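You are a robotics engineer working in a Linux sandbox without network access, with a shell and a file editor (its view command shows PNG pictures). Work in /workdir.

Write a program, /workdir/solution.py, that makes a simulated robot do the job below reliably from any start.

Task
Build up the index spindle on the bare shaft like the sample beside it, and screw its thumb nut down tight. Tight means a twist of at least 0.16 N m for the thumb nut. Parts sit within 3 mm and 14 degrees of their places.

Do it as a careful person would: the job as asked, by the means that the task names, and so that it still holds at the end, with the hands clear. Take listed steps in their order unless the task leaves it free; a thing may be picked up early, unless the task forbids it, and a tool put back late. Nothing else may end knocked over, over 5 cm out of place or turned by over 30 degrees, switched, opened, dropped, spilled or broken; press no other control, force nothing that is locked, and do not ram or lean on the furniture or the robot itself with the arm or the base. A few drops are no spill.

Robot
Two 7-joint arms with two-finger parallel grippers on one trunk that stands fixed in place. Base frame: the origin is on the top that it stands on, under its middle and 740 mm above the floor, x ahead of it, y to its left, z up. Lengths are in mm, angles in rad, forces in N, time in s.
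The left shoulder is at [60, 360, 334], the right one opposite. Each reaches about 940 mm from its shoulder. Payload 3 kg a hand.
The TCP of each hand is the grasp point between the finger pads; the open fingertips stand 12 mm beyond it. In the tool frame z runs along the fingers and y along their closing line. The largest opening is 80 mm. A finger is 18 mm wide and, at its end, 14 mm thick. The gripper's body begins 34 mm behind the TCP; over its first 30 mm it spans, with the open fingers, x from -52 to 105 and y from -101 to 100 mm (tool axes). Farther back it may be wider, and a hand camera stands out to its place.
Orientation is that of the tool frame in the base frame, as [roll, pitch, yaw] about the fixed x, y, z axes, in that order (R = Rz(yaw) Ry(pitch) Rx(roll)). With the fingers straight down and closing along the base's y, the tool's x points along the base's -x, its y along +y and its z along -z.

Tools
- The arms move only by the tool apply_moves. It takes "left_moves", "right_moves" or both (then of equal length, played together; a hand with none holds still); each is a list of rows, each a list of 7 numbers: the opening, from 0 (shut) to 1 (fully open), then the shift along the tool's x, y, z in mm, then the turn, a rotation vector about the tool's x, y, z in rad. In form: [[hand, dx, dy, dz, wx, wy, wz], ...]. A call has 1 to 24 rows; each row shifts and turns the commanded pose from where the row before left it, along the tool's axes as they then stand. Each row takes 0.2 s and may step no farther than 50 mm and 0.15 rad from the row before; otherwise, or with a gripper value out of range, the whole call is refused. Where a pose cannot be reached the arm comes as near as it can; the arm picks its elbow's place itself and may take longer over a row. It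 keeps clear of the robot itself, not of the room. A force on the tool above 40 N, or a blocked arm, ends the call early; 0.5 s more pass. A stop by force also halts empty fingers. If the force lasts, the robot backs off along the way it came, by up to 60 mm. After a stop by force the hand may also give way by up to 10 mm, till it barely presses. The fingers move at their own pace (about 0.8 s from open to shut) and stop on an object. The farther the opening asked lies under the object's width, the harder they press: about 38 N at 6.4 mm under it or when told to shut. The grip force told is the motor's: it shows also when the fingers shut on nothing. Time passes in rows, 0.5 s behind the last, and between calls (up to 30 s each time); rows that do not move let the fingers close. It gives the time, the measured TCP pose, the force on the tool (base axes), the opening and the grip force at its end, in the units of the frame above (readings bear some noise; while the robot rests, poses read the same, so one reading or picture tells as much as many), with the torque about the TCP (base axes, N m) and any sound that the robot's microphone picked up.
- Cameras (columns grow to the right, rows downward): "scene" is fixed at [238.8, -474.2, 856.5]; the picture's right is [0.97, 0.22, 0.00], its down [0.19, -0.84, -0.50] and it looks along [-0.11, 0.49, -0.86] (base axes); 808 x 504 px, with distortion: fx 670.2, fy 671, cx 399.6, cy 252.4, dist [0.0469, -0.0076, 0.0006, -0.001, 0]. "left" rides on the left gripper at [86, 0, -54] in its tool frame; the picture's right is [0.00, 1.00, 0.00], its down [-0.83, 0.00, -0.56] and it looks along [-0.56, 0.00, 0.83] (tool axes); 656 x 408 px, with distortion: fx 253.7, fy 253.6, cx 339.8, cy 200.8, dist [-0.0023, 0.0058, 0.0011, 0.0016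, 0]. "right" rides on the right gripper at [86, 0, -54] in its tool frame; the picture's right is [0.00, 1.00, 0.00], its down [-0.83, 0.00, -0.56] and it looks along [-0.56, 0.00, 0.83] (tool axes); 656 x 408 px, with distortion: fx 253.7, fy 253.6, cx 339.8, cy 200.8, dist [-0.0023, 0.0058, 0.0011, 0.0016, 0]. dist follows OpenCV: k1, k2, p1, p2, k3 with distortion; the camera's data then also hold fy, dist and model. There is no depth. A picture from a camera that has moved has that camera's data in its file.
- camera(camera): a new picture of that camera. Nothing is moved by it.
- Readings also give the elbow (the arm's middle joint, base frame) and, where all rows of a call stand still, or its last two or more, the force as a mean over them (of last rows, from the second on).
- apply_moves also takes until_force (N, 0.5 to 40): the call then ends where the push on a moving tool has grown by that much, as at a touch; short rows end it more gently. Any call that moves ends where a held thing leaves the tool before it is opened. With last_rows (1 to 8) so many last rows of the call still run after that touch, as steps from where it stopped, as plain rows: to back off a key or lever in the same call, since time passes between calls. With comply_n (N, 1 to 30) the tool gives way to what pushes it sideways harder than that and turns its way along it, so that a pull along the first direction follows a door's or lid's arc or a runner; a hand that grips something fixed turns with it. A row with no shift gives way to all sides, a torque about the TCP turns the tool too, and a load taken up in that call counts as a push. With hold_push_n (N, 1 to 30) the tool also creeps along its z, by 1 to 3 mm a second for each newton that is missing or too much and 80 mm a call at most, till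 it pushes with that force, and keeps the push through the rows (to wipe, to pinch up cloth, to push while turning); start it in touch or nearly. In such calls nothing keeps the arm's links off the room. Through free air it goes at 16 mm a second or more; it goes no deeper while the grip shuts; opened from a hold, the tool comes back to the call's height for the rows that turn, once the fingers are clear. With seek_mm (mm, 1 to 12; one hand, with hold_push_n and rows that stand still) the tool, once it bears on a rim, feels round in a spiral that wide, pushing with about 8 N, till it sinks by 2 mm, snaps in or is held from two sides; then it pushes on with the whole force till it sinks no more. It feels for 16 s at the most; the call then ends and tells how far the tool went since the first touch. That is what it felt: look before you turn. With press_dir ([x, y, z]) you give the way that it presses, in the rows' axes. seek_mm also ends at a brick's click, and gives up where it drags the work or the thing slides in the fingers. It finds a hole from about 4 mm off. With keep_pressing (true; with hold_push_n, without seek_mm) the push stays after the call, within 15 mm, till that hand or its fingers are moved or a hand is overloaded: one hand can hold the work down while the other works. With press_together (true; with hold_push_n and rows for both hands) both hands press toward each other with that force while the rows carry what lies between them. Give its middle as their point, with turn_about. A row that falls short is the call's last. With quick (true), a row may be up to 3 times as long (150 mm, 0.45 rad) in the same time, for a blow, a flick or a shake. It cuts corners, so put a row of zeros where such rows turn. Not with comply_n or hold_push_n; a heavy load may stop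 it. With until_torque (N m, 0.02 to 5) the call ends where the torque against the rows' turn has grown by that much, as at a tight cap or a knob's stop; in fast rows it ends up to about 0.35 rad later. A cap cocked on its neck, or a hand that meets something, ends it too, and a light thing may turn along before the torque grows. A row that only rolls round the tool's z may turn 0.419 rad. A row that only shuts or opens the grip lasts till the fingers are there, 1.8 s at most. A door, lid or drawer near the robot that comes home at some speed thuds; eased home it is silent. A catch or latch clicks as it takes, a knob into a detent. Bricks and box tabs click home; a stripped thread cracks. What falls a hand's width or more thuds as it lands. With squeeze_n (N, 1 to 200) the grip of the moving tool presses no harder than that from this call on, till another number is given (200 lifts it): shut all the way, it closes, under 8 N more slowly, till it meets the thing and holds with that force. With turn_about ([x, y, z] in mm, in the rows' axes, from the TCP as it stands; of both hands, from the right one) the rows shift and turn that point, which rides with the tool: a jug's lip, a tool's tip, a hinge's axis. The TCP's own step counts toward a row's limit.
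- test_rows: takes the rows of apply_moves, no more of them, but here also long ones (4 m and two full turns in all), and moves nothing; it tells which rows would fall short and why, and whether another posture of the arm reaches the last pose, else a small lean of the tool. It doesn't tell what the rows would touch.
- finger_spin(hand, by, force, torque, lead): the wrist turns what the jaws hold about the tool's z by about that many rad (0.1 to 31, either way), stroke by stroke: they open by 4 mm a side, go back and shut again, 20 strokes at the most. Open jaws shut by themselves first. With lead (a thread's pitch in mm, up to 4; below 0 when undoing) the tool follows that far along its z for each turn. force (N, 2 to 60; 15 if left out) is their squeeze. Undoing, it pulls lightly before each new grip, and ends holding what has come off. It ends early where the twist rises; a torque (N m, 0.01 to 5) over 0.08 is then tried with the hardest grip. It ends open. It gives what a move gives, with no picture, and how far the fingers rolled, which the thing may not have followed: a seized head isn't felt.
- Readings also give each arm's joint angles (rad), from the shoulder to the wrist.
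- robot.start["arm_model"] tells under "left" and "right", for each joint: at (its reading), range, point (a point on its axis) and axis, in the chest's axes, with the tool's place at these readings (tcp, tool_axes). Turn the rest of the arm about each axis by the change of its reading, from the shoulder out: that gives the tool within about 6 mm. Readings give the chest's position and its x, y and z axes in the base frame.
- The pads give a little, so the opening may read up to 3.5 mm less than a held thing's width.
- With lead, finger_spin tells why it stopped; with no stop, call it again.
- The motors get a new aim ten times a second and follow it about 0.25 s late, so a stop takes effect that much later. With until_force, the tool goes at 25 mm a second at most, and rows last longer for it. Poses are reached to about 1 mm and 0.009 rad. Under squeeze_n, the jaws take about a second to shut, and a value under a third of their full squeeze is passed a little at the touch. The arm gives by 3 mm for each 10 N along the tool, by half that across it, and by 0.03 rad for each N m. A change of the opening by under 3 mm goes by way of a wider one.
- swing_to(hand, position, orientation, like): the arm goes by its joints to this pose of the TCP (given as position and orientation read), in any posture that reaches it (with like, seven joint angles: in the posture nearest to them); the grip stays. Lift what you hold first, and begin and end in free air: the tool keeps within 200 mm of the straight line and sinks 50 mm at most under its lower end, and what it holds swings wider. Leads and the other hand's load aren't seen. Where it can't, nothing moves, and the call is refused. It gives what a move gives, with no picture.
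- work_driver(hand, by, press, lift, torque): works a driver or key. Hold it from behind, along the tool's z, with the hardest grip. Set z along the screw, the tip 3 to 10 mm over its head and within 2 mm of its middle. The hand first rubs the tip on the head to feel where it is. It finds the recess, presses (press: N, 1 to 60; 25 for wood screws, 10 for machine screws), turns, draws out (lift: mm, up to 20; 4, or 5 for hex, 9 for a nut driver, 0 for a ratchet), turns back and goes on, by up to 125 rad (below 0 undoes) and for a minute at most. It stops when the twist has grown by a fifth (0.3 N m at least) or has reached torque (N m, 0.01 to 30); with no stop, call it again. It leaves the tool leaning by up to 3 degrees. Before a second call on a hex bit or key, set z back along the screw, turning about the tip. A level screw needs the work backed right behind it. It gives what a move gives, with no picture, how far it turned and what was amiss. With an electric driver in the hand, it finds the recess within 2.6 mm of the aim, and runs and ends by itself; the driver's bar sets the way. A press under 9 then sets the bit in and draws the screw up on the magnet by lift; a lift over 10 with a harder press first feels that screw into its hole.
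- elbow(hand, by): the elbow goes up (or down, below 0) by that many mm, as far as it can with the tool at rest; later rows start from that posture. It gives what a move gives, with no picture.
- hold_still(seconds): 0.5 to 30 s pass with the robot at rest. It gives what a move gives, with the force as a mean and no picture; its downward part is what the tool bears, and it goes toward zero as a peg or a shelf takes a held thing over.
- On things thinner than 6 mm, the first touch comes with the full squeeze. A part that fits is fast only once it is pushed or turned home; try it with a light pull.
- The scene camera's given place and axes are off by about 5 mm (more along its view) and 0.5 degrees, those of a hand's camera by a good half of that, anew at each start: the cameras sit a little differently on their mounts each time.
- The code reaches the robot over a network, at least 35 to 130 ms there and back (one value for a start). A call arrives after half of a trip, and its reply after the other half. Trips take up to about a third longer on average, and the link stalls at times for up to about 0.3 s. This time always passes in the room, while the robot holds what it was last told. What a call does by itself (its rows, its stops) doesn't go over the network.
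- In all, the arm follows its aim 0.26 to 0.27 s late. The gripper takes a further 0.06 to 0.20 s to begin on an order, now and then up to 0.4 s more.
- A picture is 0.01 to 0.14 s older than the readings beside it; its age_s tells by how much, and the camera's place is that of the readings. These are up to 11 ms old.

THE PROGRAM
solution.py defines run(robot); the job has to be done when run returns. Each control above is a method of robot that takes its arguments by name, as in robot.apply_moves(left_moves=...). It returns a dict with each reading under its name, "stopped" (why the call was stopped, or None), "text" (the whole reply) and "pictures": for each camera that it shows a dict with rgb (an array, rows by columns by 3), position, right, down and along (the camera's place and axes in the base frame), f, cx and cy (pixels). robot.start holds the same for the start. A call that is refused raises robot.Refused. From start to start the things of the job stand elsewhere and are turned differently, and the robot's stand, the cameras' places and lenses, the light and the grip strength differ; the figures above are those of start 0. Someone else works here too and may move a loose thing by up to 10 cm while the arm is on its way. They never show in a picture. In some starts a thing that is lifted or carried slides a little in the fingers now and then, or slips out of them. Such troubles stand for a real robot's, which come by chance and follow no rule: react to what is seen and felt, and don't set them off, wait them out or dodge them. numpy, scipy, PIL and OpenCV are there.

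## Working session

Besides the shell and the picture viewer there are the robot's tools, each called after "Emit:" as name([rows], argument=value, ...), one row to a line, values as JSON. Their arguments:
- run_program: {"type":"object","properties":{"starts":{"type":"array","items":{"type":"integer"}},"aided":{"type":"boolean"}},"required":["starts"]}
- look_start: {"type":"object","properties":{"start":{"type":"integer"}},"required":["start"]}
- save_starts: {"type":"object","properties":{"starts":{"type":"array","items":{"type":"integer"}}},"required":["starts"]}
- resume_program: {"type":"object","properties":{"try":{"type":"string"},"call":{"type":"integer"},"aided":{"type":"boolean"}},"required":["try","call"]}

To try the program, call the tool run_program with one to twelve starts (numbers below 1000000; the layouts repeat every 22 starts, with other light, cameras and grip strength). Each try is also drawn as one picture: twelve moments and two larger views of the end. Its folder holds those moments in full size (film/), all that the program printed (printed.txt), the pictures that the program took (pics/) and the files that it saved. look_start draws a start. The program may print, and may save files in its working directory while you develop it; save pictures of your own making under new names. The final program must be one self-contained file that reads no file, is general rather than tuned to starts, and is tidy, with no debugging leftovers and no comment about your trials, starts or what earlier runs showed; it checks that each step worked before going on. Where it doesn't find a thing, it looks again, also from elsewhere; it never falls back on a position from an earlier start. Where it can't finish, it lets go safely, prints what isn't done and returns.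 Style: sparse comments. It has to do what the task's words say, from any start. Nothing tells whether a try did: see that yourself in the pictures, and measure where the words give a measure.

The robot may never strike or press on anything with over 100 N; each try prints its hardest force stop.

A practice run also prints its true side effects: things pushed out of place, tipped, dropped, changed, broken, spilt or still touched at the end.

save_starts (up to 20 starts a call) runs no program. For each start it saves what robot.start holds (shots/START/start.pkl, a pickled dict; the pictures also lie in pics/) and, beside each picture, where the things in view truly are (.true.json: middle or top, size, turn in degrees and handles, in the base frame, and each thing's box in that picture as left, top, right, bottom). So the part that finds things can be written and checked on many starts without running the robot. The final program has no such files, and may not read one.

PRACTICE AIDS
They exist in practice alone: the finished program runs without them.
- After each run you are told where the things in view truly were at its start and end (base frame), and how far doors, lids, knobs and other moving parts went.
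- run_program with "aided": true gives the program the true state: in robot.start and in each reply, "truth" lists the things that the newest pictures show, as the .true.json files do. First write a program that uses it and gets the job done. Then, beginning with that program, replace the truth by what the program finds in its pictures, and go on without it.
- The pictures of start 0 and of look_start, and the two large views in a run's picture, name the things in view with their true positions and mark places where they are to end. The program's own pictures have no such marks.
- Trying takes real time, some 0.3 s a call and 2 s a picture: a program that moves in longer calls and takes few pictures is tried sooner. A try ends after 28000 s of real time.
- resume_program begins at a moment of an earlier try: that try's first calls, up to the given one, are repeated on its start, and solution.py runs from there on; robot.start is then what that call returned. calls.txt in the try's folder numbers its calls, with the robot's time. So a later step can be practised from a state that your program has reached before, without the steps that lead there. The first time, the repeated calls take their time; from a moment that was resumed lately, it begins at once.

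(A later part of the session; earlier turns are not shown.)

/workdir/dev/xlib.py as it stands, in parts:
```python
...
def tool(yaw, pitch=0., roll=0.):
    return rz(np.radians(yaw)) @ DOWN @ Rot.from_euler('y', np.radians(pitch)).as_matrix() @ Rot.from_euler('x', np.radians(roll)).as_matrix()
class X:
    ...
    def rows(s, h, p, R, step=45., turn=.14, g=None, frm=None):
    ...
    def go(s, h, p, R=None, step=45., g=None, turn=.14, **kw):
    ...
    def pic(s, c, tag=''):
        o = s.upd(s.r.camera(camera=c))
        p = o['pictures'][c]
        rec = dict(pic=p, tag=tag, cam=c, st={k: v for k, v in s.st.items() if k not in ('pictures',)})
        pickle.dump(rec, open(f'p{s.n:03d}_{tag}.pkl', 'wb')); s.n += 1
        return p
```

View /workdir/pics/a.png

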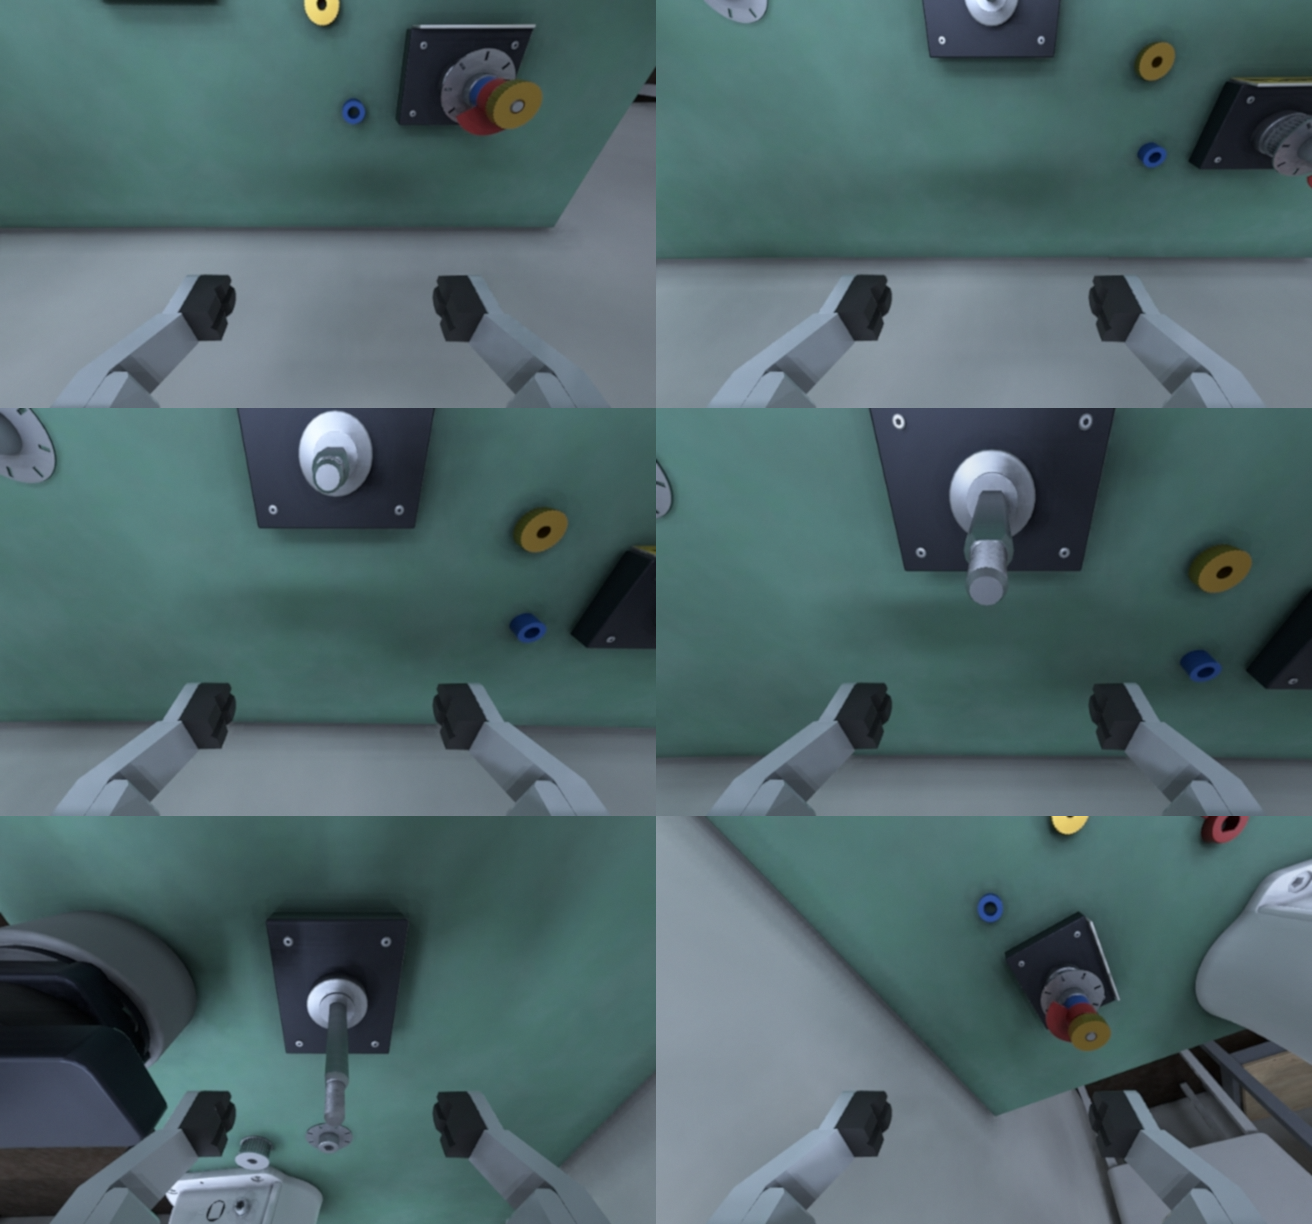

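```bash
cd /workdir; cat > dev/crop.py <<'EOF'
import sys,cv2,numpy as np
# crop.py out scale cols  file:x0,y0,w,h ...
out,scale,cols=sys.argv[1],float(sys.argv[2]),int(sys.argv[3])
ims=[]
for a in sys.argv[4:]:
    f,b=a.split(':');x,y,w,h=map(int,b.split(','))
    ims.append(cv2.resize(cv2.imread(f)[y:y+h,x:x+w],None,fx=scale,fy=scale,interpolation=cv2.INTER_CUBIC))
h=max(i.shape[0] for i in ims);w=max(i.shape[1] for i in ims)
ims=[cv2.copyMakeBorder(i,0,h-i.shape[0],0,w-i.shape[1],0) for i in ims]
while len(ims)%cols: ims.append(ims[0]*0)
cv2.imwrite(out,np.vstack([np.hstack(ims[i:i+cols]) for i in range(0,len(ims),cols)]))
EOF
cd runs/004_start0/pics; python /workdir/dev/crop.py /workdir/pics/a.png 4 3 013_left.png:280,0,110,170 015_left.png:280,35,110,170 021_left.png:280,155,110,170
```

```text
(no output)
```

View /workdir/pics/a.png

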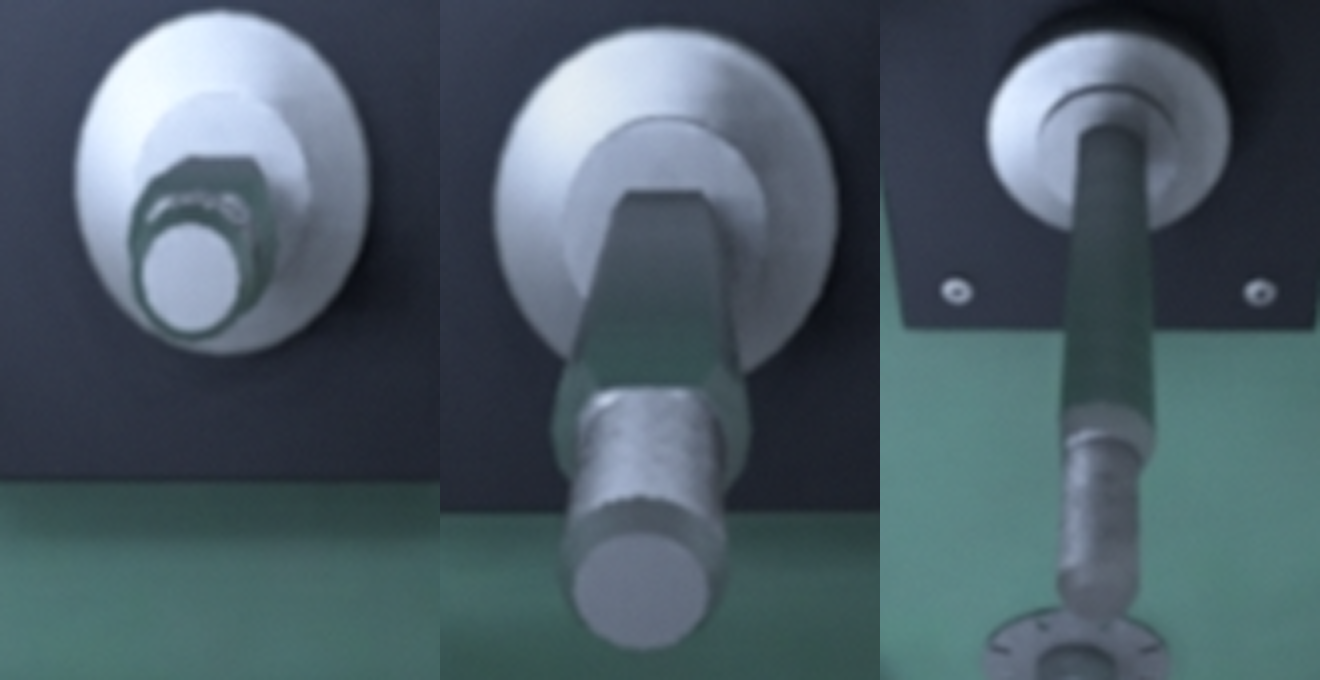

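```bash
cd /workdir/dev && cat > e2.py <<'EOF'
CAM = np.array([86., 0, -54])
def run(robot):
    x = X(robot)
    T = {t['name'].split()[-1]: t for t in robot.start['truth']}
    x.go('left', [330, 330, 330])
    h = 'right'
    x.go(h, [280, -80, 200])
    for n, t in T.items():
        c = np.array(t['centre'], float)
        if n == 'base' or c[0] < 215 or c[1] > 120: continue
        R = tool(60)
        for k, (d, z) in enumerate([(15, 30), (50, 30), (86, 40)]):
            p = c - R @ np.array([86 - d, 0, 0]); p[2] = z
            if k == 0: x.go(h, [p[0], p[1], 170], R)
            x.go(h, p, R, step=25); x.pic(h, f'{n}{k}')
        x.go(h, [p[0], p[1], 170], R)
    b = np.array(T['base']['centre'], float)
    x.go(h, [250, b[1] - 100, 220], tool(70))
    for k, (pit, z) in enumerate([(-40, 80), (-55, 75)]):
        R = tool(90, pit)
        along = R @ np.array([-.56, 0, .83])
        cam = np.array([b[0], b[1], z]) - along * 135
        p = cam - R @ CAM
        print(p, robot.test_rows(right_moves=x.rows(h, p, R, step=400, turn=3))['text'])
EOF
cat xlib.py e2.py > ../solution.py
```

```text
(no output)
```

Emit:
run_program(starts=[2,9], aided=true)

```text
start 2: the program ran to its end; ended at 25 s after 29 calls; force stops 0; side effects: none; picture: runs/005_start2/film.png
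truly, at the start (base frame, mm): toothed pulley middle [221.0, -146.0, 10.0], turned 48.0 degrees; slotted disc middle [269.0, 90.0, 7.0], turned 66.0 degrees; shaft spacer middle [144.0, 191.0, 7.0], turned 148.0 degrees; sensor flag middle [201.0, 182.0, 7.0], turned -84.0 degrees; thumb nut middle [290.0, -41.0, 7.0], turned 3.0 degrees; spindle base middle [155.0, 50.0, 56.0], turned -90.0 degrees
truly, at the end (base frame, mm): toothed pulley middle [221.0, -146.0, 10.0], turned 48.0 degrees; slotted disc middle [269.0, 90.0, 7.0], turned 66.0 degrees; shaft spacer middle [144.0, 191.0, 7.0], turned 148.0 degrees; sensor flag middle [201.0, 182.0, 7.0], turned -84.0 degrees; thumb nut middle [290.0, -41.0, 7.0], turned 3.0 degrees; spindle base middle [155.0, 50.0, 56.0], turned -90.0 degrees
go left [330 330 330] -> [329.  332.2 329.2] rot err [-0.07 -0.29 -0.  ] F [0.3, 0.5, 0.0] w 79.8 stop None t 1.2
go right [280 -80 200] -> [277.8 -78.4 199.6] rot err [ 0.11 -0.11  0.  ] F [-0.5, 0.0, -0.1] w 79.8 stop None t 2.4
go right [256.5  -84.51 170.  ] -> [258.  -86.5 170.7] rot err [0.07 0.13 0.08] F [0.7, -0.6, -0.3] w 79.8 stop None t 4.6
go right [256.5  -84.51  30.  ] -> [257.7 -83.9  28.6] rot err [-0.05  0.14 -0.09] F [-1.1, -0.3, -1.6] w 79.8 stop None t 6.4
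go right [ 239.   -114.82   30.  ] -> [ 237.9 -115.9   31.5] rot err [ 0.14  0.02 -0.09] F [-0.3, 0.3, -0.3] w 79.8 stop None t 7.4
go right [ 221. -146.   40.] -> [ 222.  -145.7   40. ] rot err [-0.42 -0.39  0.42] F [0.2, -0.9, 0.3] w 79.8 stop None t 8.6
go right [ 221. -146.  170.] -> [ 221.2 -146.    53. ] rot err [-0.24  0.04  0.02] F [0.5, -0.2, -0.3] w 79.8 stop None t 10.2
go right [304.5  151.49 170.  ] -> [304.1 152.1 170.9] rot err [-0.1  -0.18 -0.09] F [-0.5, -0.1, -0.3] w 79.8 stop None t 12.5
go right [304.5  151.49  30.  ] -> [306.3 151.8  28.4] rot err [ 0.1  -0.29 -0.04] F [-0.3, -0.2, 0.1] w 79.8 stop None t 14.3
go right [287.   121.18  30.  ] -> [287.3 120.3  30.9] rot err [0.05 0.08 0.02] F [0.5, 0.0, -0.8] w 79.8 stop None t 15.3
go right [269.  90.  40.] -> [269.   90.6  41.6] rot err [0.05 0.08 0.02] F [0.3, 0.4, -0.3] w 79.8 stop None t 16.4
go right [269.  90. 170.] -> [266.8  90.1 166.5] rot err [0.1  0.18 0.02] F [0.4, -0.5, -0.4] w 79.8 stop None t 17.6
go right [325.5   20.49 170.  ] -> [326.4  20.5 172.8] rot err [0.11 0.31 0.02] F [-0.3, 0.2, 0.1] w 79.8 stop None t 18.8
go right [325.5   20.49  30.  ] -> [327.6  21.   30. ] rot err [-0.1  -0.18 -0.03] F [-0.5, -0.5, -0.4] w 79.8 stop None t 20.5
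go right [308.    -9.82  30.  ] -> [308.1 -10.5  30.2] rot err [-0.01 -0.36 -0.09] F [0.1, -0.1, -0.1] w 79.8 stop None t 21.6
go right [290. -41.  40.] -> [289.3 -39.7  39.5] rot err [-0.15  0.19  0.42] F [0.3, 0.5, -1.0] w 79.8 stop None t 22.6
go right [290. -41. 170.] -> [290.4 -40.6 169.8] rot err [ 0.05 -0.14 -0.32] F [-0.4, 0.4, -0.3] w 79.8 stop None t 23.9
go right [250. -50. 220.] -> [249.7 -50.8 219.2] rot err [0.14 0.05 0.11] F [-0.7, 0.1, 0.0] w 79.8 stop None t 24.9
[155.    20.65 131.15] every row is in reach
[155.     8.41 116.82] every row is in reach

start 9: the program ran to its end; ended at 17 s after 21 calls; force stops 0; side effects: none; picture: runs/005_start9/film.png
truly, at the start (base frame, mm): toothed pulley middle [128.0, 197.0, 10.0], turned -130.0 degrees; slotted disc middle [104.0, -209.0, 7.0], turned -14.0 degrees; shaft spacer middle [245.0, 150.0, 7.0], turned 57.0 degrees; sensor flag middle [266.0, 39.0, 7.0], turned -89.0 degrees; thumb nut middle [302.0, -20.0, 7.0], turned -113.0 degrees; spindle base middle [155.0, 0.0, 56.0], turned -90.0 degrees
truly, at the end (base frame, mm): toothed pulley middle [128.0, 197.0, 10.0], turned -130.0 degrees; shaft spacer middle [245.0, 150.0, 7.0], turned 57.0 degrees; sensor flag middle [266.0, 39.0, 7.0], turned -89.0 degrees; thumb nut middle [302.0, -20.0, 7.0], turned -113.0 degrees; spindle base middle [155.0, 0.0, 56.0], turned -90.0 degrees
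go left [330 330 330] -> [330.4 329.8 328.6] rot err [-0.23  0.    0.07] F [-0.2, 0.0, 0.1] w 80.0 stop None t 1.3
go right [280 -80 200] -> [279.8 -80.8 199.5] rot err [ 0.   -0.11 -0.  ] F [0.0, 0.3, -0.4] w 80.0 stop None t 2.2
go right [301.5  100.49 170.  ] -> [303.2 101.6 170.8] rot err [-0.23  0.17  0.08] F [0.7, 0.1, -0.1] w 80.0 stop None t 4.4
go right [301.5  100.49  30.  ] -> [300.3 101.7  31. ] rot err [ 0.14  0.02 -0.09] F [0.4, 0.3, -0.6] w 80.0 stop None t 6.2
go right [284.    70.18  30.  ] -> [283.3  70.1  29.4] rot err [ 0.29 -0.06 -0.09] F [0.6, 0.4, 0.9] w 80.0 stop None t 7.3
go right [266.  39.  40.] -> [266.8  40.   39.2] rot err [-0.17  0.06 -0.03] F [-0.5, 0.0, 0.9] w 80.0 stop None t 8.3
go right [266.  39. 170.] -> [265.8  35.3 170.2] rot err [ 0.26 -0.11 -0.09] F [0.6, -0.7, 0.5] w 80.0 stop None t 9.6
go right [337.5   41.49 170.  ] -> [338.3  41.5 171.1] rot err [-0.35 -0.04  0.08] F [0.4, 0.1, 0.6] w 80.0 stop None t 10.7
go right [337.5   41.49  30.  ] -> [337.4  43.4  28.4] rot err [-0.08  0.09  0.08] F [0.1, 0.0, -0.3] w 80.0 stop None t 12.5
go right [320.    11.18  30.  ] -> [320.6  10.9  30.2] rot err [ 0.05 -0.14  0.02] F [0.0, 0.1, -0.3] w 80.0 stop None t 13.5
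go right [302. -20.  40.] -> [300.9 -19.4  40.4] rot err [ 0.05 -0.14  0.08] F [0.7, -0.4, -0.3] w 80.0 stop None t 14.6
go right [302. -20. 170.] -> [302.  -19.7 170.9] rot err [0.2  0.12 0.08] F [0.1, 0.5, -0.4] w 80.0 stop None t 15.8
go right [ 250. -100.  220.] -> [248.8 -99.7 218.3] rot err [-0.12  0.01 -0.01] F [-0.2, 0.1, -0.2] w 80.0 stop None t 17.1
[155.   -29.35 131.15] every row is in reach
[155.   -41.59 116.82] every row is in reach
```

```bash
cd /workdir/dev; cat > vlib.py <<'EOF'
import numpy as np, cv2, pickle, glob
np.set_printoptions(suppress=True, precision=2, linewidth=200)
def project(c, P):
    d = np.asarray(P, float) - c['position']
    z = d @ c['along']; x = d @ c['right'] / z; y = d @ c['down'] / z
    k1, k2, p1, p2, k3 = c['dist']; r2 = x * x + y * y
    s = 1 + r2 * (k1 + r2 * (k2 + r2 * k3))
    return np.stack([c['f'] * (x * s + 2 * p1 * x * y + p2 * (r2 + 2 * x * x)) + c['cx'], c['fy'] * (y * s + p1 * (r2 + 2 * y * y) + 2 * p2 * x * y) + c['cy']], -1)
def plane(c, o, u, v, hu, hv, res):
    a = np.arange(-hu, hu + 1e-6, res); b = np.arange(-hv, hv + 1e-6, res)
    P = np.asarray(o, float) + a[None, :, None] * np.asarray(u, float) + b[:, None, None] * np.asarray(v, float)
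    m = project(c, P).astype(np.float32)
    return cv2.remap(c['rgb'], m[..., 0], m[..., 1], cv2.INTER_CUBIC)
def top(c, o, h, res): return plane(c, o, [1, 0, 0], [0, -1, 0], h, h, res)
def ticks(im, res, step=5):
    im = im.copy(); H, W = im.shape[:2]
    for k in range(-40, 41):
        x = int(round(W // 2 + k * step / res)); y = int(round(H // 2 + k * step / res))
        for j in range(-40, 41):
            yy = int(round(H // 2 + j * step / res))
            if 0 <= x < W and 0 <= yy < H: cv2.circle(im, (x, yy), 1, (255, 0, 255) if (k and j) else (0, 255, 255), -1)
    return im
def save(fn, ims, cols):
    h = max(i.shape[0] for i in ims); w = max(i.shape[1] for i in ims)
    ims = [cv2.copyMakeBorder(i, 0, h - i.shape[0], 0, w - i.shape[1], 0) for i in ims]
    while len(ims) % cols: ims.append(ims[0] * 0)
    cv2.imwrite(fn, np.vstack([np.hstack(ims[i:i + cols]) for i in range(0, len(ims), cols)])[..., ::-1])
def load(f): return pickle.load(open(glob.glob(f)[0], 'rb'))
EOF
python -c "
from vlib import *
ims=[]
for run,n,o in [('005_start2','pulley',[221,-146,20]),('005_start2','disc',[269,90,14]),('005_start9','flag',[266,39,14]),('005_start9','nut',[302,-20,14])]:
    for k in range(3):
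        r=load(f'../runs/{run}/p*_{n}{k}.pkl'); ims.append(ticks(top(r['pic'],o,32,.16),.16))
ims=[ims[i] for i in (0,3,6,9,1,4,7,10,2,5,8,11)]
save('../pics/a.png',ims,4)
"
```

```text
(no output)
```

View /workdir/pics/a.png

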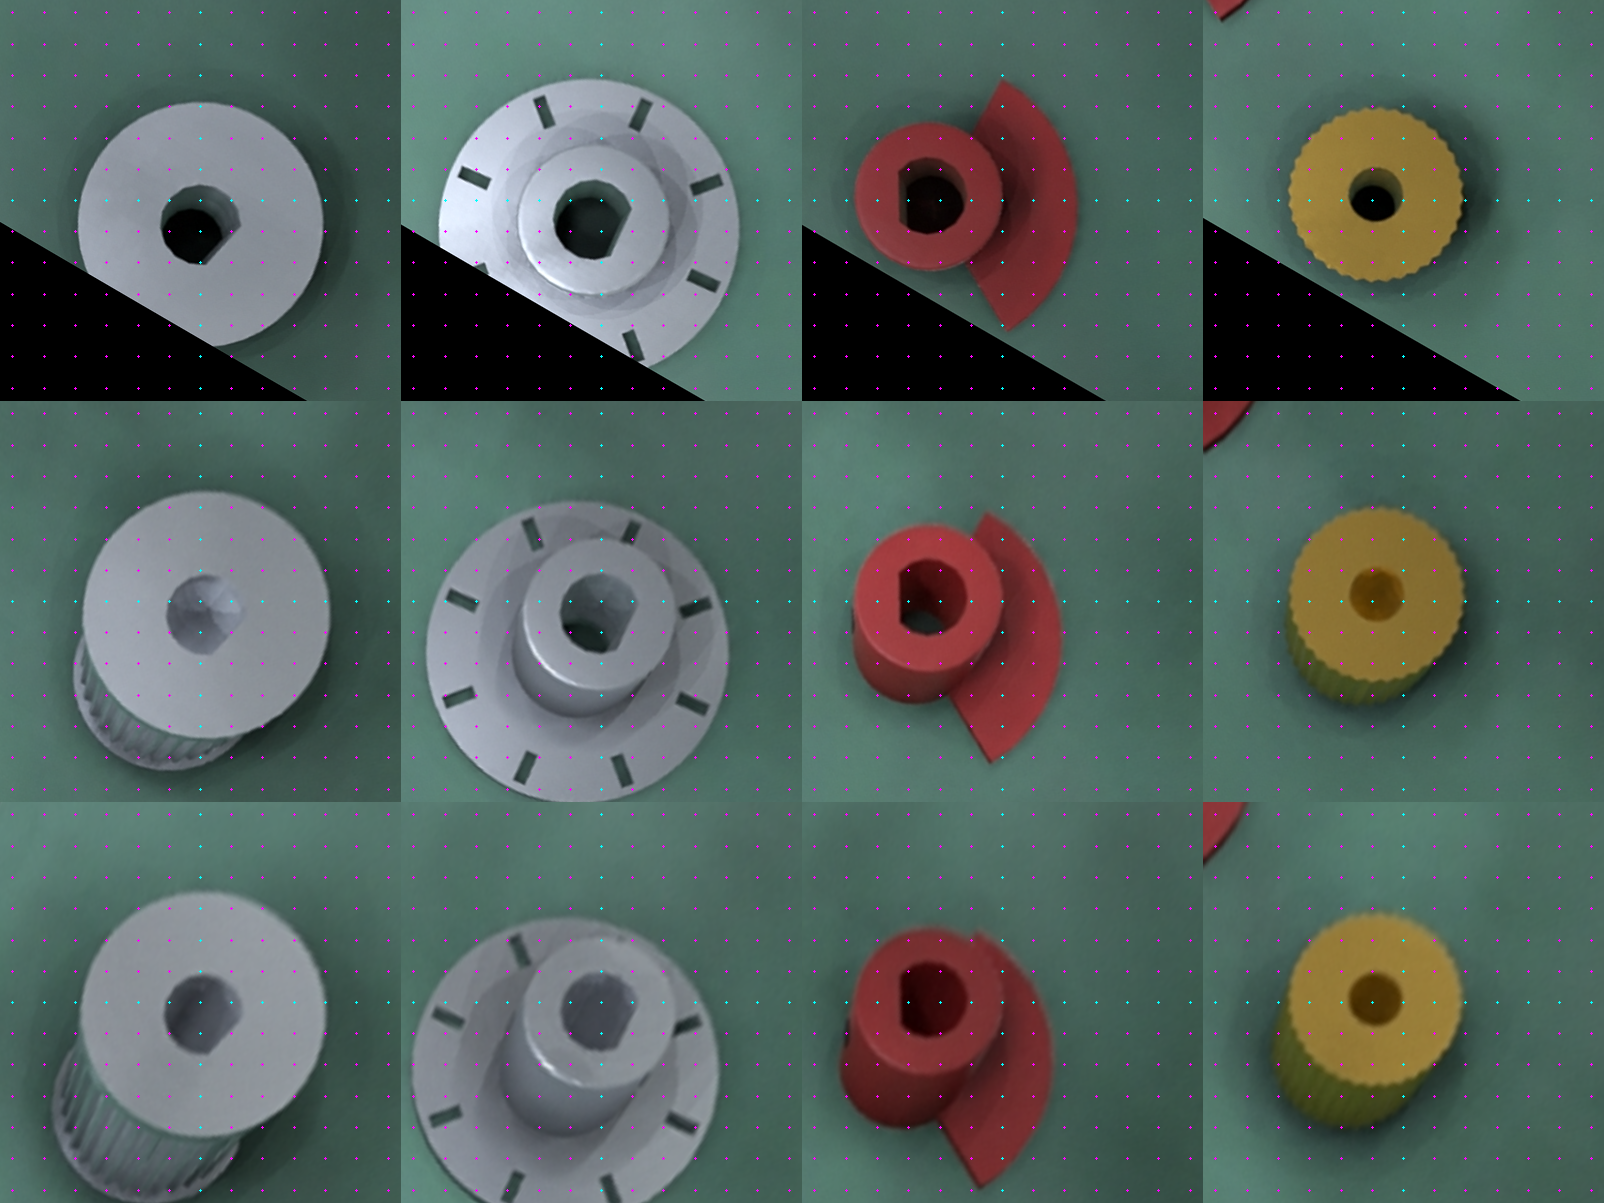

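```bash
cd /workdir/dev; cat > kin0.py <<'EOF'
import numpy as np
from scipy.spatial.transform import Rotation as Rot
LO = np.array([-2.862, -1.728, -2.862, 0.105, -2.862, -0.576, -3.648]); HI = np.array([2.862, 1.728, 2.862, 3.037, 2.862, 3.124, 2.077])
def _r(ax, a):
    c, s = np.cos(a), np.sin(a); R = np.zeros(np.shape(a) + (3, 3)); i, j = (ax + 1) % 3, (ax + 2) % 3
    R[..., ax, ax] = 1; R[..., i, i] = c; R[..., j, j] = c; R[..., i, j] = -s; R[..., j, i] = s
    return R
S = np.array([60., -360, 334])
def fk(q):
    """right arm"""
    q = np.asarray(q, float)
    R1 = _r(2, q[..., 0]); R2 = R1 @ _r(1, q[..., 1]); R3 = R2 @ _r(2, q[..., 2])
    E = S + R3 @ np.array([82.5, 0, 316]); R4 = R3 @ _r(1, q[..., 3])
    W = E + R4 @ np.array([-82.5, 0, 384]); R5 = R4 @ _r(2, q[..., 4]); R6 = R5 @ _r(1, q[..., 5])
    F = W + R6 @ np.array([-88., 0, 0]); R7 = R6 @ _r(2, q[..., 6])
    return dict(R1=R1, R2=R2, R3=R3, E=E, R4=R4, W=W, R5=R5, R6=R6, F=F, R=R7, p=F + 207 * R7[..., :, 2])
EOF
python -c "
from kin0 import *
import pickle
np.set_printoptions(suppress=True,precision=3)
for i in (0,4,8):
  s=pickle.load(open(f'../shots/{i}/start.pkl','rb'))
  for h in ('right','left'):
    f=fk(s[h+'_joint angles']); print(h,f['p'],s[h+'_position'],f['E'],s[h+'_elbow']); print(f['R'].round(3).tolist())
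"
```

```text
right [ 391.013 -124.527  350.616] [391.4, -124.7, 350.7] [  -5.517 -374.352  653.631] [-4.1, -372.4, 657.1]
[[-1.0, 0.0, -0.001], [0.0, 1.0, -0.001], [0.001, -0.001, -1.0]]
left [ 371.563 -174.292  251.273] [371.8, 174.2, 251.3] [ -12.393 -366.735  652.396] [-8.5, 365.5, 650.3]
[[-1.0, -0.001, 0.001], [-0.001, 1.0, -0.0], [-0.001, -0.0, -1.0]]
right [332.115 -46.227 275.826] [332.7, -46.5, 275.7] [  30.269 -364.879  659.199] [30.7, -367.4, 658.2]
[[-1.0, -0.0, -0.0], [-0.0, 1.0, 0.0], [0.0, 0.0, -1.0]]
left [ 374.337 -308.514  299.577] [374.6, 308.3, 300.3] [ -83.119 -368.316  627.445] [-81.5, 367.9, 628.6]
[[-1.0, 0.0, -0.002], [0.0, 1.0, -0.001], [0.002, -0.001, -1.0]]
right [ 368.427 -440.642  337.378] [368.5, -440.2, 337.3] [ -88.367 -318.071  621.909] [-89.1, -319.8, 624.1]
[[-1.0, -0.0, -0.0], [-0.0, 1.0, 0.0], [0.0, 0.0, -1.0]]
left [335.089  18.022 280.576] [335.3, -17.8, 281.1] [  68.654 -333.383  659.39 ] [68.1, 332.7, 658.4]
[[-1.0, -0.0, -0.001], [-0.0, 1.0, -0.001], [0.001, -0.001, -1.0]]
```

```bash
cd /workdir/dev; cat > ov.py <<'EOF'
from vlib import *
def circ(x,y,z,r): a=np.linspace(0,2*np.pi,60); return np.stack([x+r*np.cos(a),y+r*np.sin(a),a*0+z],1)
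def box(x0,x1,y0,y1,z0,z1):
    L=[np.array([[x0,y0,z],[x1,y0,z],[x1,y1,z],[x0,y1,z],[x0,y0,z]]) for z in (z0,z1)]
    return L+[np.array([[x,y,z0],[x,y,z1]]) for x in (x0,x1) for y in (y0,y1)]
def draw(c,L,S=2):
    im=cv2.resize(c['rgb'],None,fx=S,fy=S,interpolation=cv2.INTER_CUBIC)
    for l in L:
        l=np.concatenate([np.linspace(l[i],l[i+1],8) for i in range(len(l)-1)])
        if ((l-c['position'])@c['along']).min()<10: continue
        cv2.polylines(im,[np.round(((project(c,l)+.5)*S-.5)*16).astype(np.int32)],False,(255,0,255),1,cv2.LINE_AA,4)
    return im
if __name__=='__main__':
    ims=[]
    for i in (5,12,13,7):
        c=pickle.load(open(f'../shots/{i}/start.pkl','rb'))['pictures']['scene']
        L=[circ(0,0,0,50),circ(0,0,45,50),circ(0,0,110,19),circ(0,0,400,19)]+box(-100,72,-30,30,90,110)+box(115,195,-50,50,0,20)+box(225,305,260,360,0,20)+[np.array([[450,-600,0],[450,500,0]]),np.array([[-50,-600,0],[-50,500,0]])]
        L+=box(-95,135,265,455,0,10)+box(-95,135,-455,-265,0,10)
        im=draw(c,L); u=project(c,[100,80,80])*2; x0=int(np.clip(u[0]-400,0,1616-800)); y0=int(np.clip(u[1]-330,0,1008-600))
        ims.append(im[y0:y0+600,x0:x0+800])
    save('../pics/a.png',ims,2)
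EOF
python ov.py
```

```text
(no output)
```

View /workdir/pics/a.png

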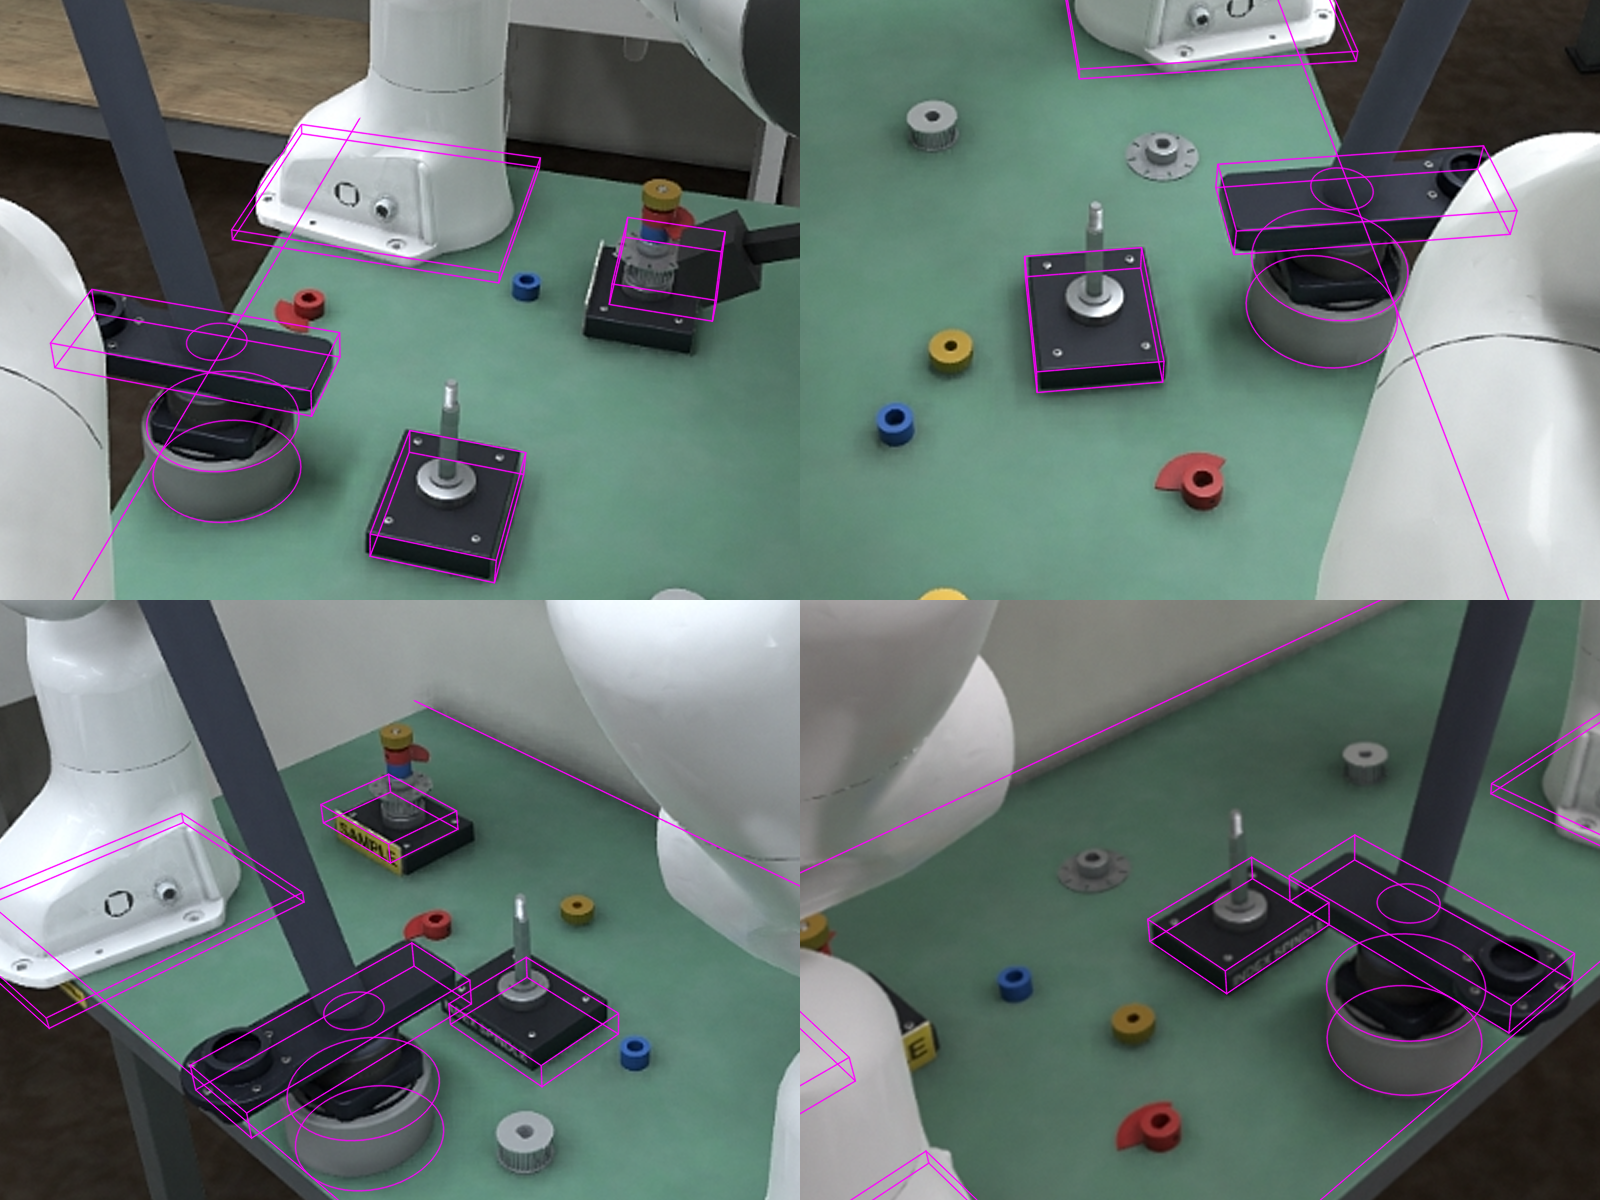

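```bash
cd /workdir/dev; cat > kin1.py <<'EOF'
from kin0 import *
M = np.diag([1., -1, 1])
def ik(p, R, q7=np.arange(-3.6, 2.05, .04)):
    R6 = R @ _r(2, -q7); W = p - 207 * R[:, 2] + 88 * R6[:, :, 0]
    v = np.einsum('nji,nj->ni', R6, S - W); d2 = (v * v).sum(1)
    L1, L2 = np.hypot(316, 82.5), np.hypot(384, 82.5)
    c = (L1 ** 2 + L2 ** 2 - d2) / (2 * L1 * L2)
    q4 = np.pi + np.arctan2(82.5, 316) + np.arctan2(82.5, 384) - np.arccos(np.clip(c, -1, 1))
    v4 = -np.array([-82.5, 0, 384]) - _r(1, -q4) @ np.array([82.5, 0, 316])
    s5 = -v[:, 1] / v4[:, 0]; ok = (abs(c) < 1) & (abs(s5) < 1)
    out = []
    for q5 in (np.arcsin(np.clip(s5, -1, 1)), np.pi - np.arcsin(np.clip(s5, -1, 1))):
        q6 = np.arctan2(v4[:, 0] * np.cos(q5), v4[:, 2]) - np.arctan2(v[:, 0], v[:, 2])
        R3 = R6 @ _r(1, -q6) @ _r(2, -q5) @ _r(1, -q4)
        for sg in (1, -1):
            q = np.stack([np.arctan2(sg * R3[:, 1, 2], sg * R3[:, 0, 2]), sg * np.arccos(np.clip(R3[:, 2, 2], -1, 1)), np.arctan2(sg * R3[:, 2, 1], -sg * R3[:, 2, 0]), q4, q5, q6, q7], 1)
            mid = (LO + HI) / 2; q = (q - mid + np.pi) % (2 * np.pi) - np.pi + mid
            out.append(q[ok & (q > LO).all(1) & (q < HI).all(1)])
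    return np.concatenate(out)
def seg(a, b, n, r0, r1=None): return [list(np.array(a) + (np.array(b) - np.array(a)) * t) + [r0 + ((r1 or r0) - r0) * t] for t in np.linspace(0, 1, n)]
BALLS = [  # frame, origin, spheres
    ('R2', 'S', seg([0, -60, 0], [0, 60, 0], 3, 62) + seg([0, 0, 70], [0, 0, 240], 4, 60)),
    ('R3', 'E', seg([0, -55, 0], [0, 55, 0], 3, 58) + [[-60, 25, -40, 58]]),
    ('R4', 'E', [[-60, -20, 50, 58]] + seg([-82.5, 0, 90], [-82.5, 0, 190], 3, 57)),
    ('R5', 'W', seg([0, 55, -160], [0, 80, -60], 4, 36, 28) + [[0, 55, 0, 52], [0, 0, 0, 50]]),
    ('R6', 'F', [[0, 0, -10, 50], [45, 0, 0, 48], [0, 0, 35, 48]]),
    ('R', 'p', [[0, 0, -125, 45], [42, -42, -125, 26], [42, 42, -125, 26]] + seg([0, -75, -62], [0, 75, -62], 7, 29) + seg([0, -72, -80], [0, 72, -80], 5, 31) + [[86, 0, -54, 21], [55, 0, -85, 14], [0, 48, -16, 16], [0, -48, -16, 16]]),
]
def balls(q):
    f = fk(q); f['S'] = np.broadcast_to(S, f['p'].shape); C, r, l = [], [], []
    for i, (Rk, o, b) in enumerate(BALLS):
        b = np.array(b, float); C.append(f[o][:, None] + np.einsum('nij,kj->nki', f[Rk], b[:, :3])); r.append(b[:, 3]); l += [i] * len(b)
    return np.concatenate(C, 1), np.concatenate(r), np.array(l)
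def dcyl(C, x, y, r, z0, z1):
    a = np.hypot(C[..., 0] - x, C[..., 1] - y) - r; b = np.maximum(z0 - C[..., 2], C[..., 2] - z1)
    return np.hypot(np.maximum(a, 0), np.maximum(b, 0)) + np.minimum(np.maximum(a, b), 0)
def dbox(C, lo, hi):
    d = np.maximum(np.array(lo) - C, C - np.array(hi)); return np.linalg.norm(np.maximum(d, 0), axis=-1) + np.minimum(d.max(-1), 0)
def clear(q, cyls=()):
    C, r, l = balls(q); out = {}
    out['wall'] = (450 - C[..., 0] - r).min(1)
    out['table'] = (C[..., 2] - r)[:, l < 5].min(1)
    out['pole'] = (dcyl(C, 0, 0, 20, 0, 2000) - r).min(1)
    out['plate'] = (np.minimum(dbox(C, [-105, -28, 88], [72, 28, 112]), dcyl(C, 0, 0, 51, 0, 60)) - r).min(1)
    for nm, y, m in (('own', -360, l >= 3), ('other', 360, l >= 0)):
        d = np.minimum.reduce([dcyl(C, 60, y, 60, 0, 334), dcyl(C, 55, y, 76, 0, 70), dbox(C, [-95, y - 80, 0], [60, y + 80, 80]), dcyl(C, 60, y, 110, 270, 390) if nm == 'other' else dcyl(C, 60, y, 60, 270, 390)])
        out[nm] = (d - r)[:, m].min(1)
    a, b = l <= 0, l >= 3
    out['self'] = (np.linalg.norm(C[:, a, None] - C[:, None, b], axis=-1) - r[a, None] - r[b]).min((1, 2))
    for k, c in enumerate(cyls): out[f'c{k}'] = (dcyl(C, *c) - r).min(1)
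    return out
DOWN = np.diag([-1., 1., -1.])
def tool(yaw, pitch=0., roll=0.): return _r(2, np.radians(yaw)) @ DOWN @ _r(1, np.radians(pitch)) @ _r(0, np.radians(roll))
def best(h, p, R, cyls=(), jm=.03):
    p = np.array(p, float)
    if h == 'left': p = M @ p; R = M @ R @ M; cyls = [(c[0], -c[1]) + tuple(c[2:]) for c in cyls]
    q = ik(p, R)
    q = q[(q > LO + jm).all(1) & (q < HI - jm).all(1)]
    if not len(q): return -999, None, 'ik'
    c = clear(q, cyls); m = np.minimum.reduce(list(c.values())); i = m.argmax()
    return m[i], q[i], min(c, key=lambda k: c[k][i])
if __name__ == '__main__':
    import json
    np.set_printoptions(suppress=True, precision=2, linewidth=200)
    q = ik(np.array([300., -100, 100]), tool(20, 10)); f = fk(q); print(len(q), abs(f['p'] - [300, -100, 100]).max(), abs(f['R'] - tool(20, 10)).max())
    yaws = range(-180, 180, 15)
    def line(h, p, cyls): return ''.join('#' if b > 12 else '+' if b > 0 else '-' if b > -12 else '.' if b > -999 else ' ' for b in (best(h, p, tool(y), cyls)[0] for y in yaws))
    for by in (0, 50, 100):
        for z in (80, 140):
            print('shaft', by, z, *[f'{h[0]}|{line(h, [155, by, z], [])}|' for h in ('left', 'right')])
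    for i in range(22):
        T = json.load(open(f'../shots/{i}/pics/000_scene.true.json'))['things']; by = T[-1]['centre'][1]
        for t in T[:-1]:
            p = t['centre'][:2] + [16]; L = [line(h, p, [(155, by, 6, 0, 112), (155, by, 55, 0, 20)]) for h in ('left', 'right')]
            if max(l.count('#') for l in L) < 14: print(i, f"{t['name'].split()[-1]:7}", f'{p[0]:4.0f} {p[1]:4.0f}', f'by {by:3.0f}', f'L|{L[0]}| R|{L[1]}|')
EOF
time python kin1.py
```

```text
Traceback (most recent call last):
  File "/workdir/dev/kin1.py", line 65, in <module>
    q = ik(np.array([300., -100, 100]), tool(20, 10)); f = fk(q); print(len(q), abs(f['p'] - [300, -100, 100]).max(), abs(f['R'] - tool(20, 10)).max())
                                        ~~~~^^^^^^^^
  File "/workdir/dev/kin1.py", line 53, in tool
    def tool(yaw, pitch=0., roll=0.): return _r(2, np.radians(yaw)) @ DOWN @ _r(1, np.radians(pitch)) @ _r(0, np.radians(roll))
                                             ^^
NameError: name '_r' is not defined

real	0m0.905s
user	0m0.993s
sys	0m0.123s
```

```bash
cd /workdir/dev; sed -i 's/^from kin0 import \*/from kin0 import *\nfrom kin0 import _r/' kin1.py; time python kin1.py
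```

```text
90 1.9610979506978765e-12 4.413136522884997e-15
shaft 0 80 l|####+++++#+++++#+++++###| r|####+++++#+++++#+++++###|
shaft 0 140 l|########################| r|########################|
shaft 50 80 l|######+++###++++##+++###| r|######+++###++++##+++###|
shaft 50 140 l|########################| r|########################|
shaft 100 80 l|########################| r|########################|
shaft 100 140 l|########################| r|########################|
0 pulley    57 -216 by   0 L|...+++++-...............| R|...+####-...............|
0 flag      96  197 by   0 L|---+#+-..+#+---+#######+| R|---+#+-..+#+---+#######+|
1 pulley   235   69 by   0 L|######++---+##--+#++---+| R|######++---+##--+#++---+|
1 disc     347  -16 by   0 L|--+#++-++#######++-++#+-| R|--+#++-++#######++-++#+-|
1 flag     159  214 by   0 L|#++++##+--+##++++#######| R|#++++##+--+##++++#######|
1 nut      130 -229 by   0 L|-+++++++....-+....-+....| R|-+#####+....-+....-+....|
3 spacer   174  244 by 100 L|#+---+#+-.-+#+---+######| R|#+---+#+-.-+#+---+######|
3 flag      41  146 by 100 L|+###++####+++###+-+###++| R|+###++####+++###+-+###++|
4 pulley   162  201 by 100 L|--++####++----++#--+#+--| R|--++####++----++#--+#+--|
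4 spacer   119  -11 by 100 L|++-......-....-......-++| R|++-......-....-......-++|
4 flag     254  131 by 100 L|####++----+#+-+#++----+#| R|####++----+#+-+#++----+#|
5 spacer   162  255 by   0 L|+-...-+-...-+-...-+#####| R|+-...-+-...-+-...-++++++|
5 flag      -2  180 by   0 L|--+#+---+#+---+#######+-| R|--+#+---+#+---+#######+-|
6 pulley   128  -78 by 100 L|#+-..++++--+++-..+######| R|#+-..++++--+++-..+######|
6 spacer    15  212 by 100 L|................+###+...| R|................+++++...|
6 flag      78  214 by 100 L|....-.....-.....-#####-.| R|....-.....-.....-+++++-.|
6 nut       54 -192 by 100 L|.-+######+-..-++-..-++-.| R|.-+######+-..-++-..-++-.|
7 nut      136  115 by   0 L|+++######++++++++#++#+++| R|+++######++++++++#++#+++|
8 pulley    94 -120 by   0 L|---++#+---+#---++#######| R|---++#+---+#---++#######|
8 disc      73 -214 by   0 L|..-+++++-.....-.....-...| R|..-#####-.....-.....-...|
9 pulley   128  197 by   0 L|++++##+--+##++++########| R|++++##+--+##++++########|
9 disc     104 -209 by   0 L|.++++++++-...++-...++-..| R|.+######+-...++-...++-..|
10 flag      74  210 by 100 L|....+....--.....+#####-.| R|....+....--.....++++++-.|
11 flag     151  215 by   0 L|#+--+##---+##+--+#######| R|#+--+##---+##+--+#######|
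12 nut      250   17 by   0 L|###++--.--+#-.+++--.--+#| R|###++--.--+#-.+++--.--+#|
13 pulley    58 -102 by   0 L|...--------....--+####-.| R|...--------....--+####-.|
13 disc     201 -258 by   0 L|#######+-++##+--+##+-++#| R|#######+-++##+--+##+-++#|
13 spacer   177  -93 by   0 L|-.--+#-.+#+--.--+#####+-| R|-.--+#-.+#+--.--+#####+-|
14 pulley    36  140 by  50 L|++########+-++##---+##+-| R|++####++##+-++##---+##+-|
14 spacer    55  204 by  50 L|...--....--....-+####+-.| R|...--....--....-++++++-.|
15 disc     202 -258 by 100 L|#######++++##+--+##++++#| R|#######++++##+--+##++++#|
15 spacer    -2  205 by 100 L|...-.....-.....-+###+-..| R|...-.....-.....-+###+-..|
15 flag     159  198 by 100 L|---+####++-----+#-.+#+--| R|---+####++-----+#-.+#+--|
17 pulley    57 -124 by 100 L|----++----+-----+#####+-| R|----++----+-----+#####+-|
17 spacer    87  197 by 100 L|-.-++-...+#+-.-++###++#+| R|-.-++-...+#+-.-++###++#+|
17 flag     175  208 by 100 L|-++######++--++##-+##++-| R|-++######++--++##-+##++-|
18 flag      31  191 by   0 L|..-+-...-+-...-+######-.| R|..-+-...-+-...-+######-.|
18 nut       -2  -85 by   0 L|................-..--...| R|................-+++-...|
19 pulley    22  126 by 100 L|--+######+----++----++--| R|--+++---++----++----++--|
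19 disc     112  -46 by 100 L|+-.....--..---.....-++++| R|+-.....--..---.....-++++|
19 nut       69 -213 by 100 L|..-++++++.....-.....-...| R|..-+####+.....-.....-...|
20 pulley   120 -210 by 100 L|-+######+-..-++-..-#+-..| R|-+######+-..-++-..-#+-..|
20 spacer    68   67 by 100 L|...-+--.................| R|...-+--.................|
20 nut      158  218 by 100 L|++--+##+--++++--+#+###++| R|++--+##+--++++--+#+###++|
21 spacer    56  228 by 100 L|.................+##+-..| R|.................-----..|
real	0m44.293s
user	0m42.809s
sys	0m1.688s
```

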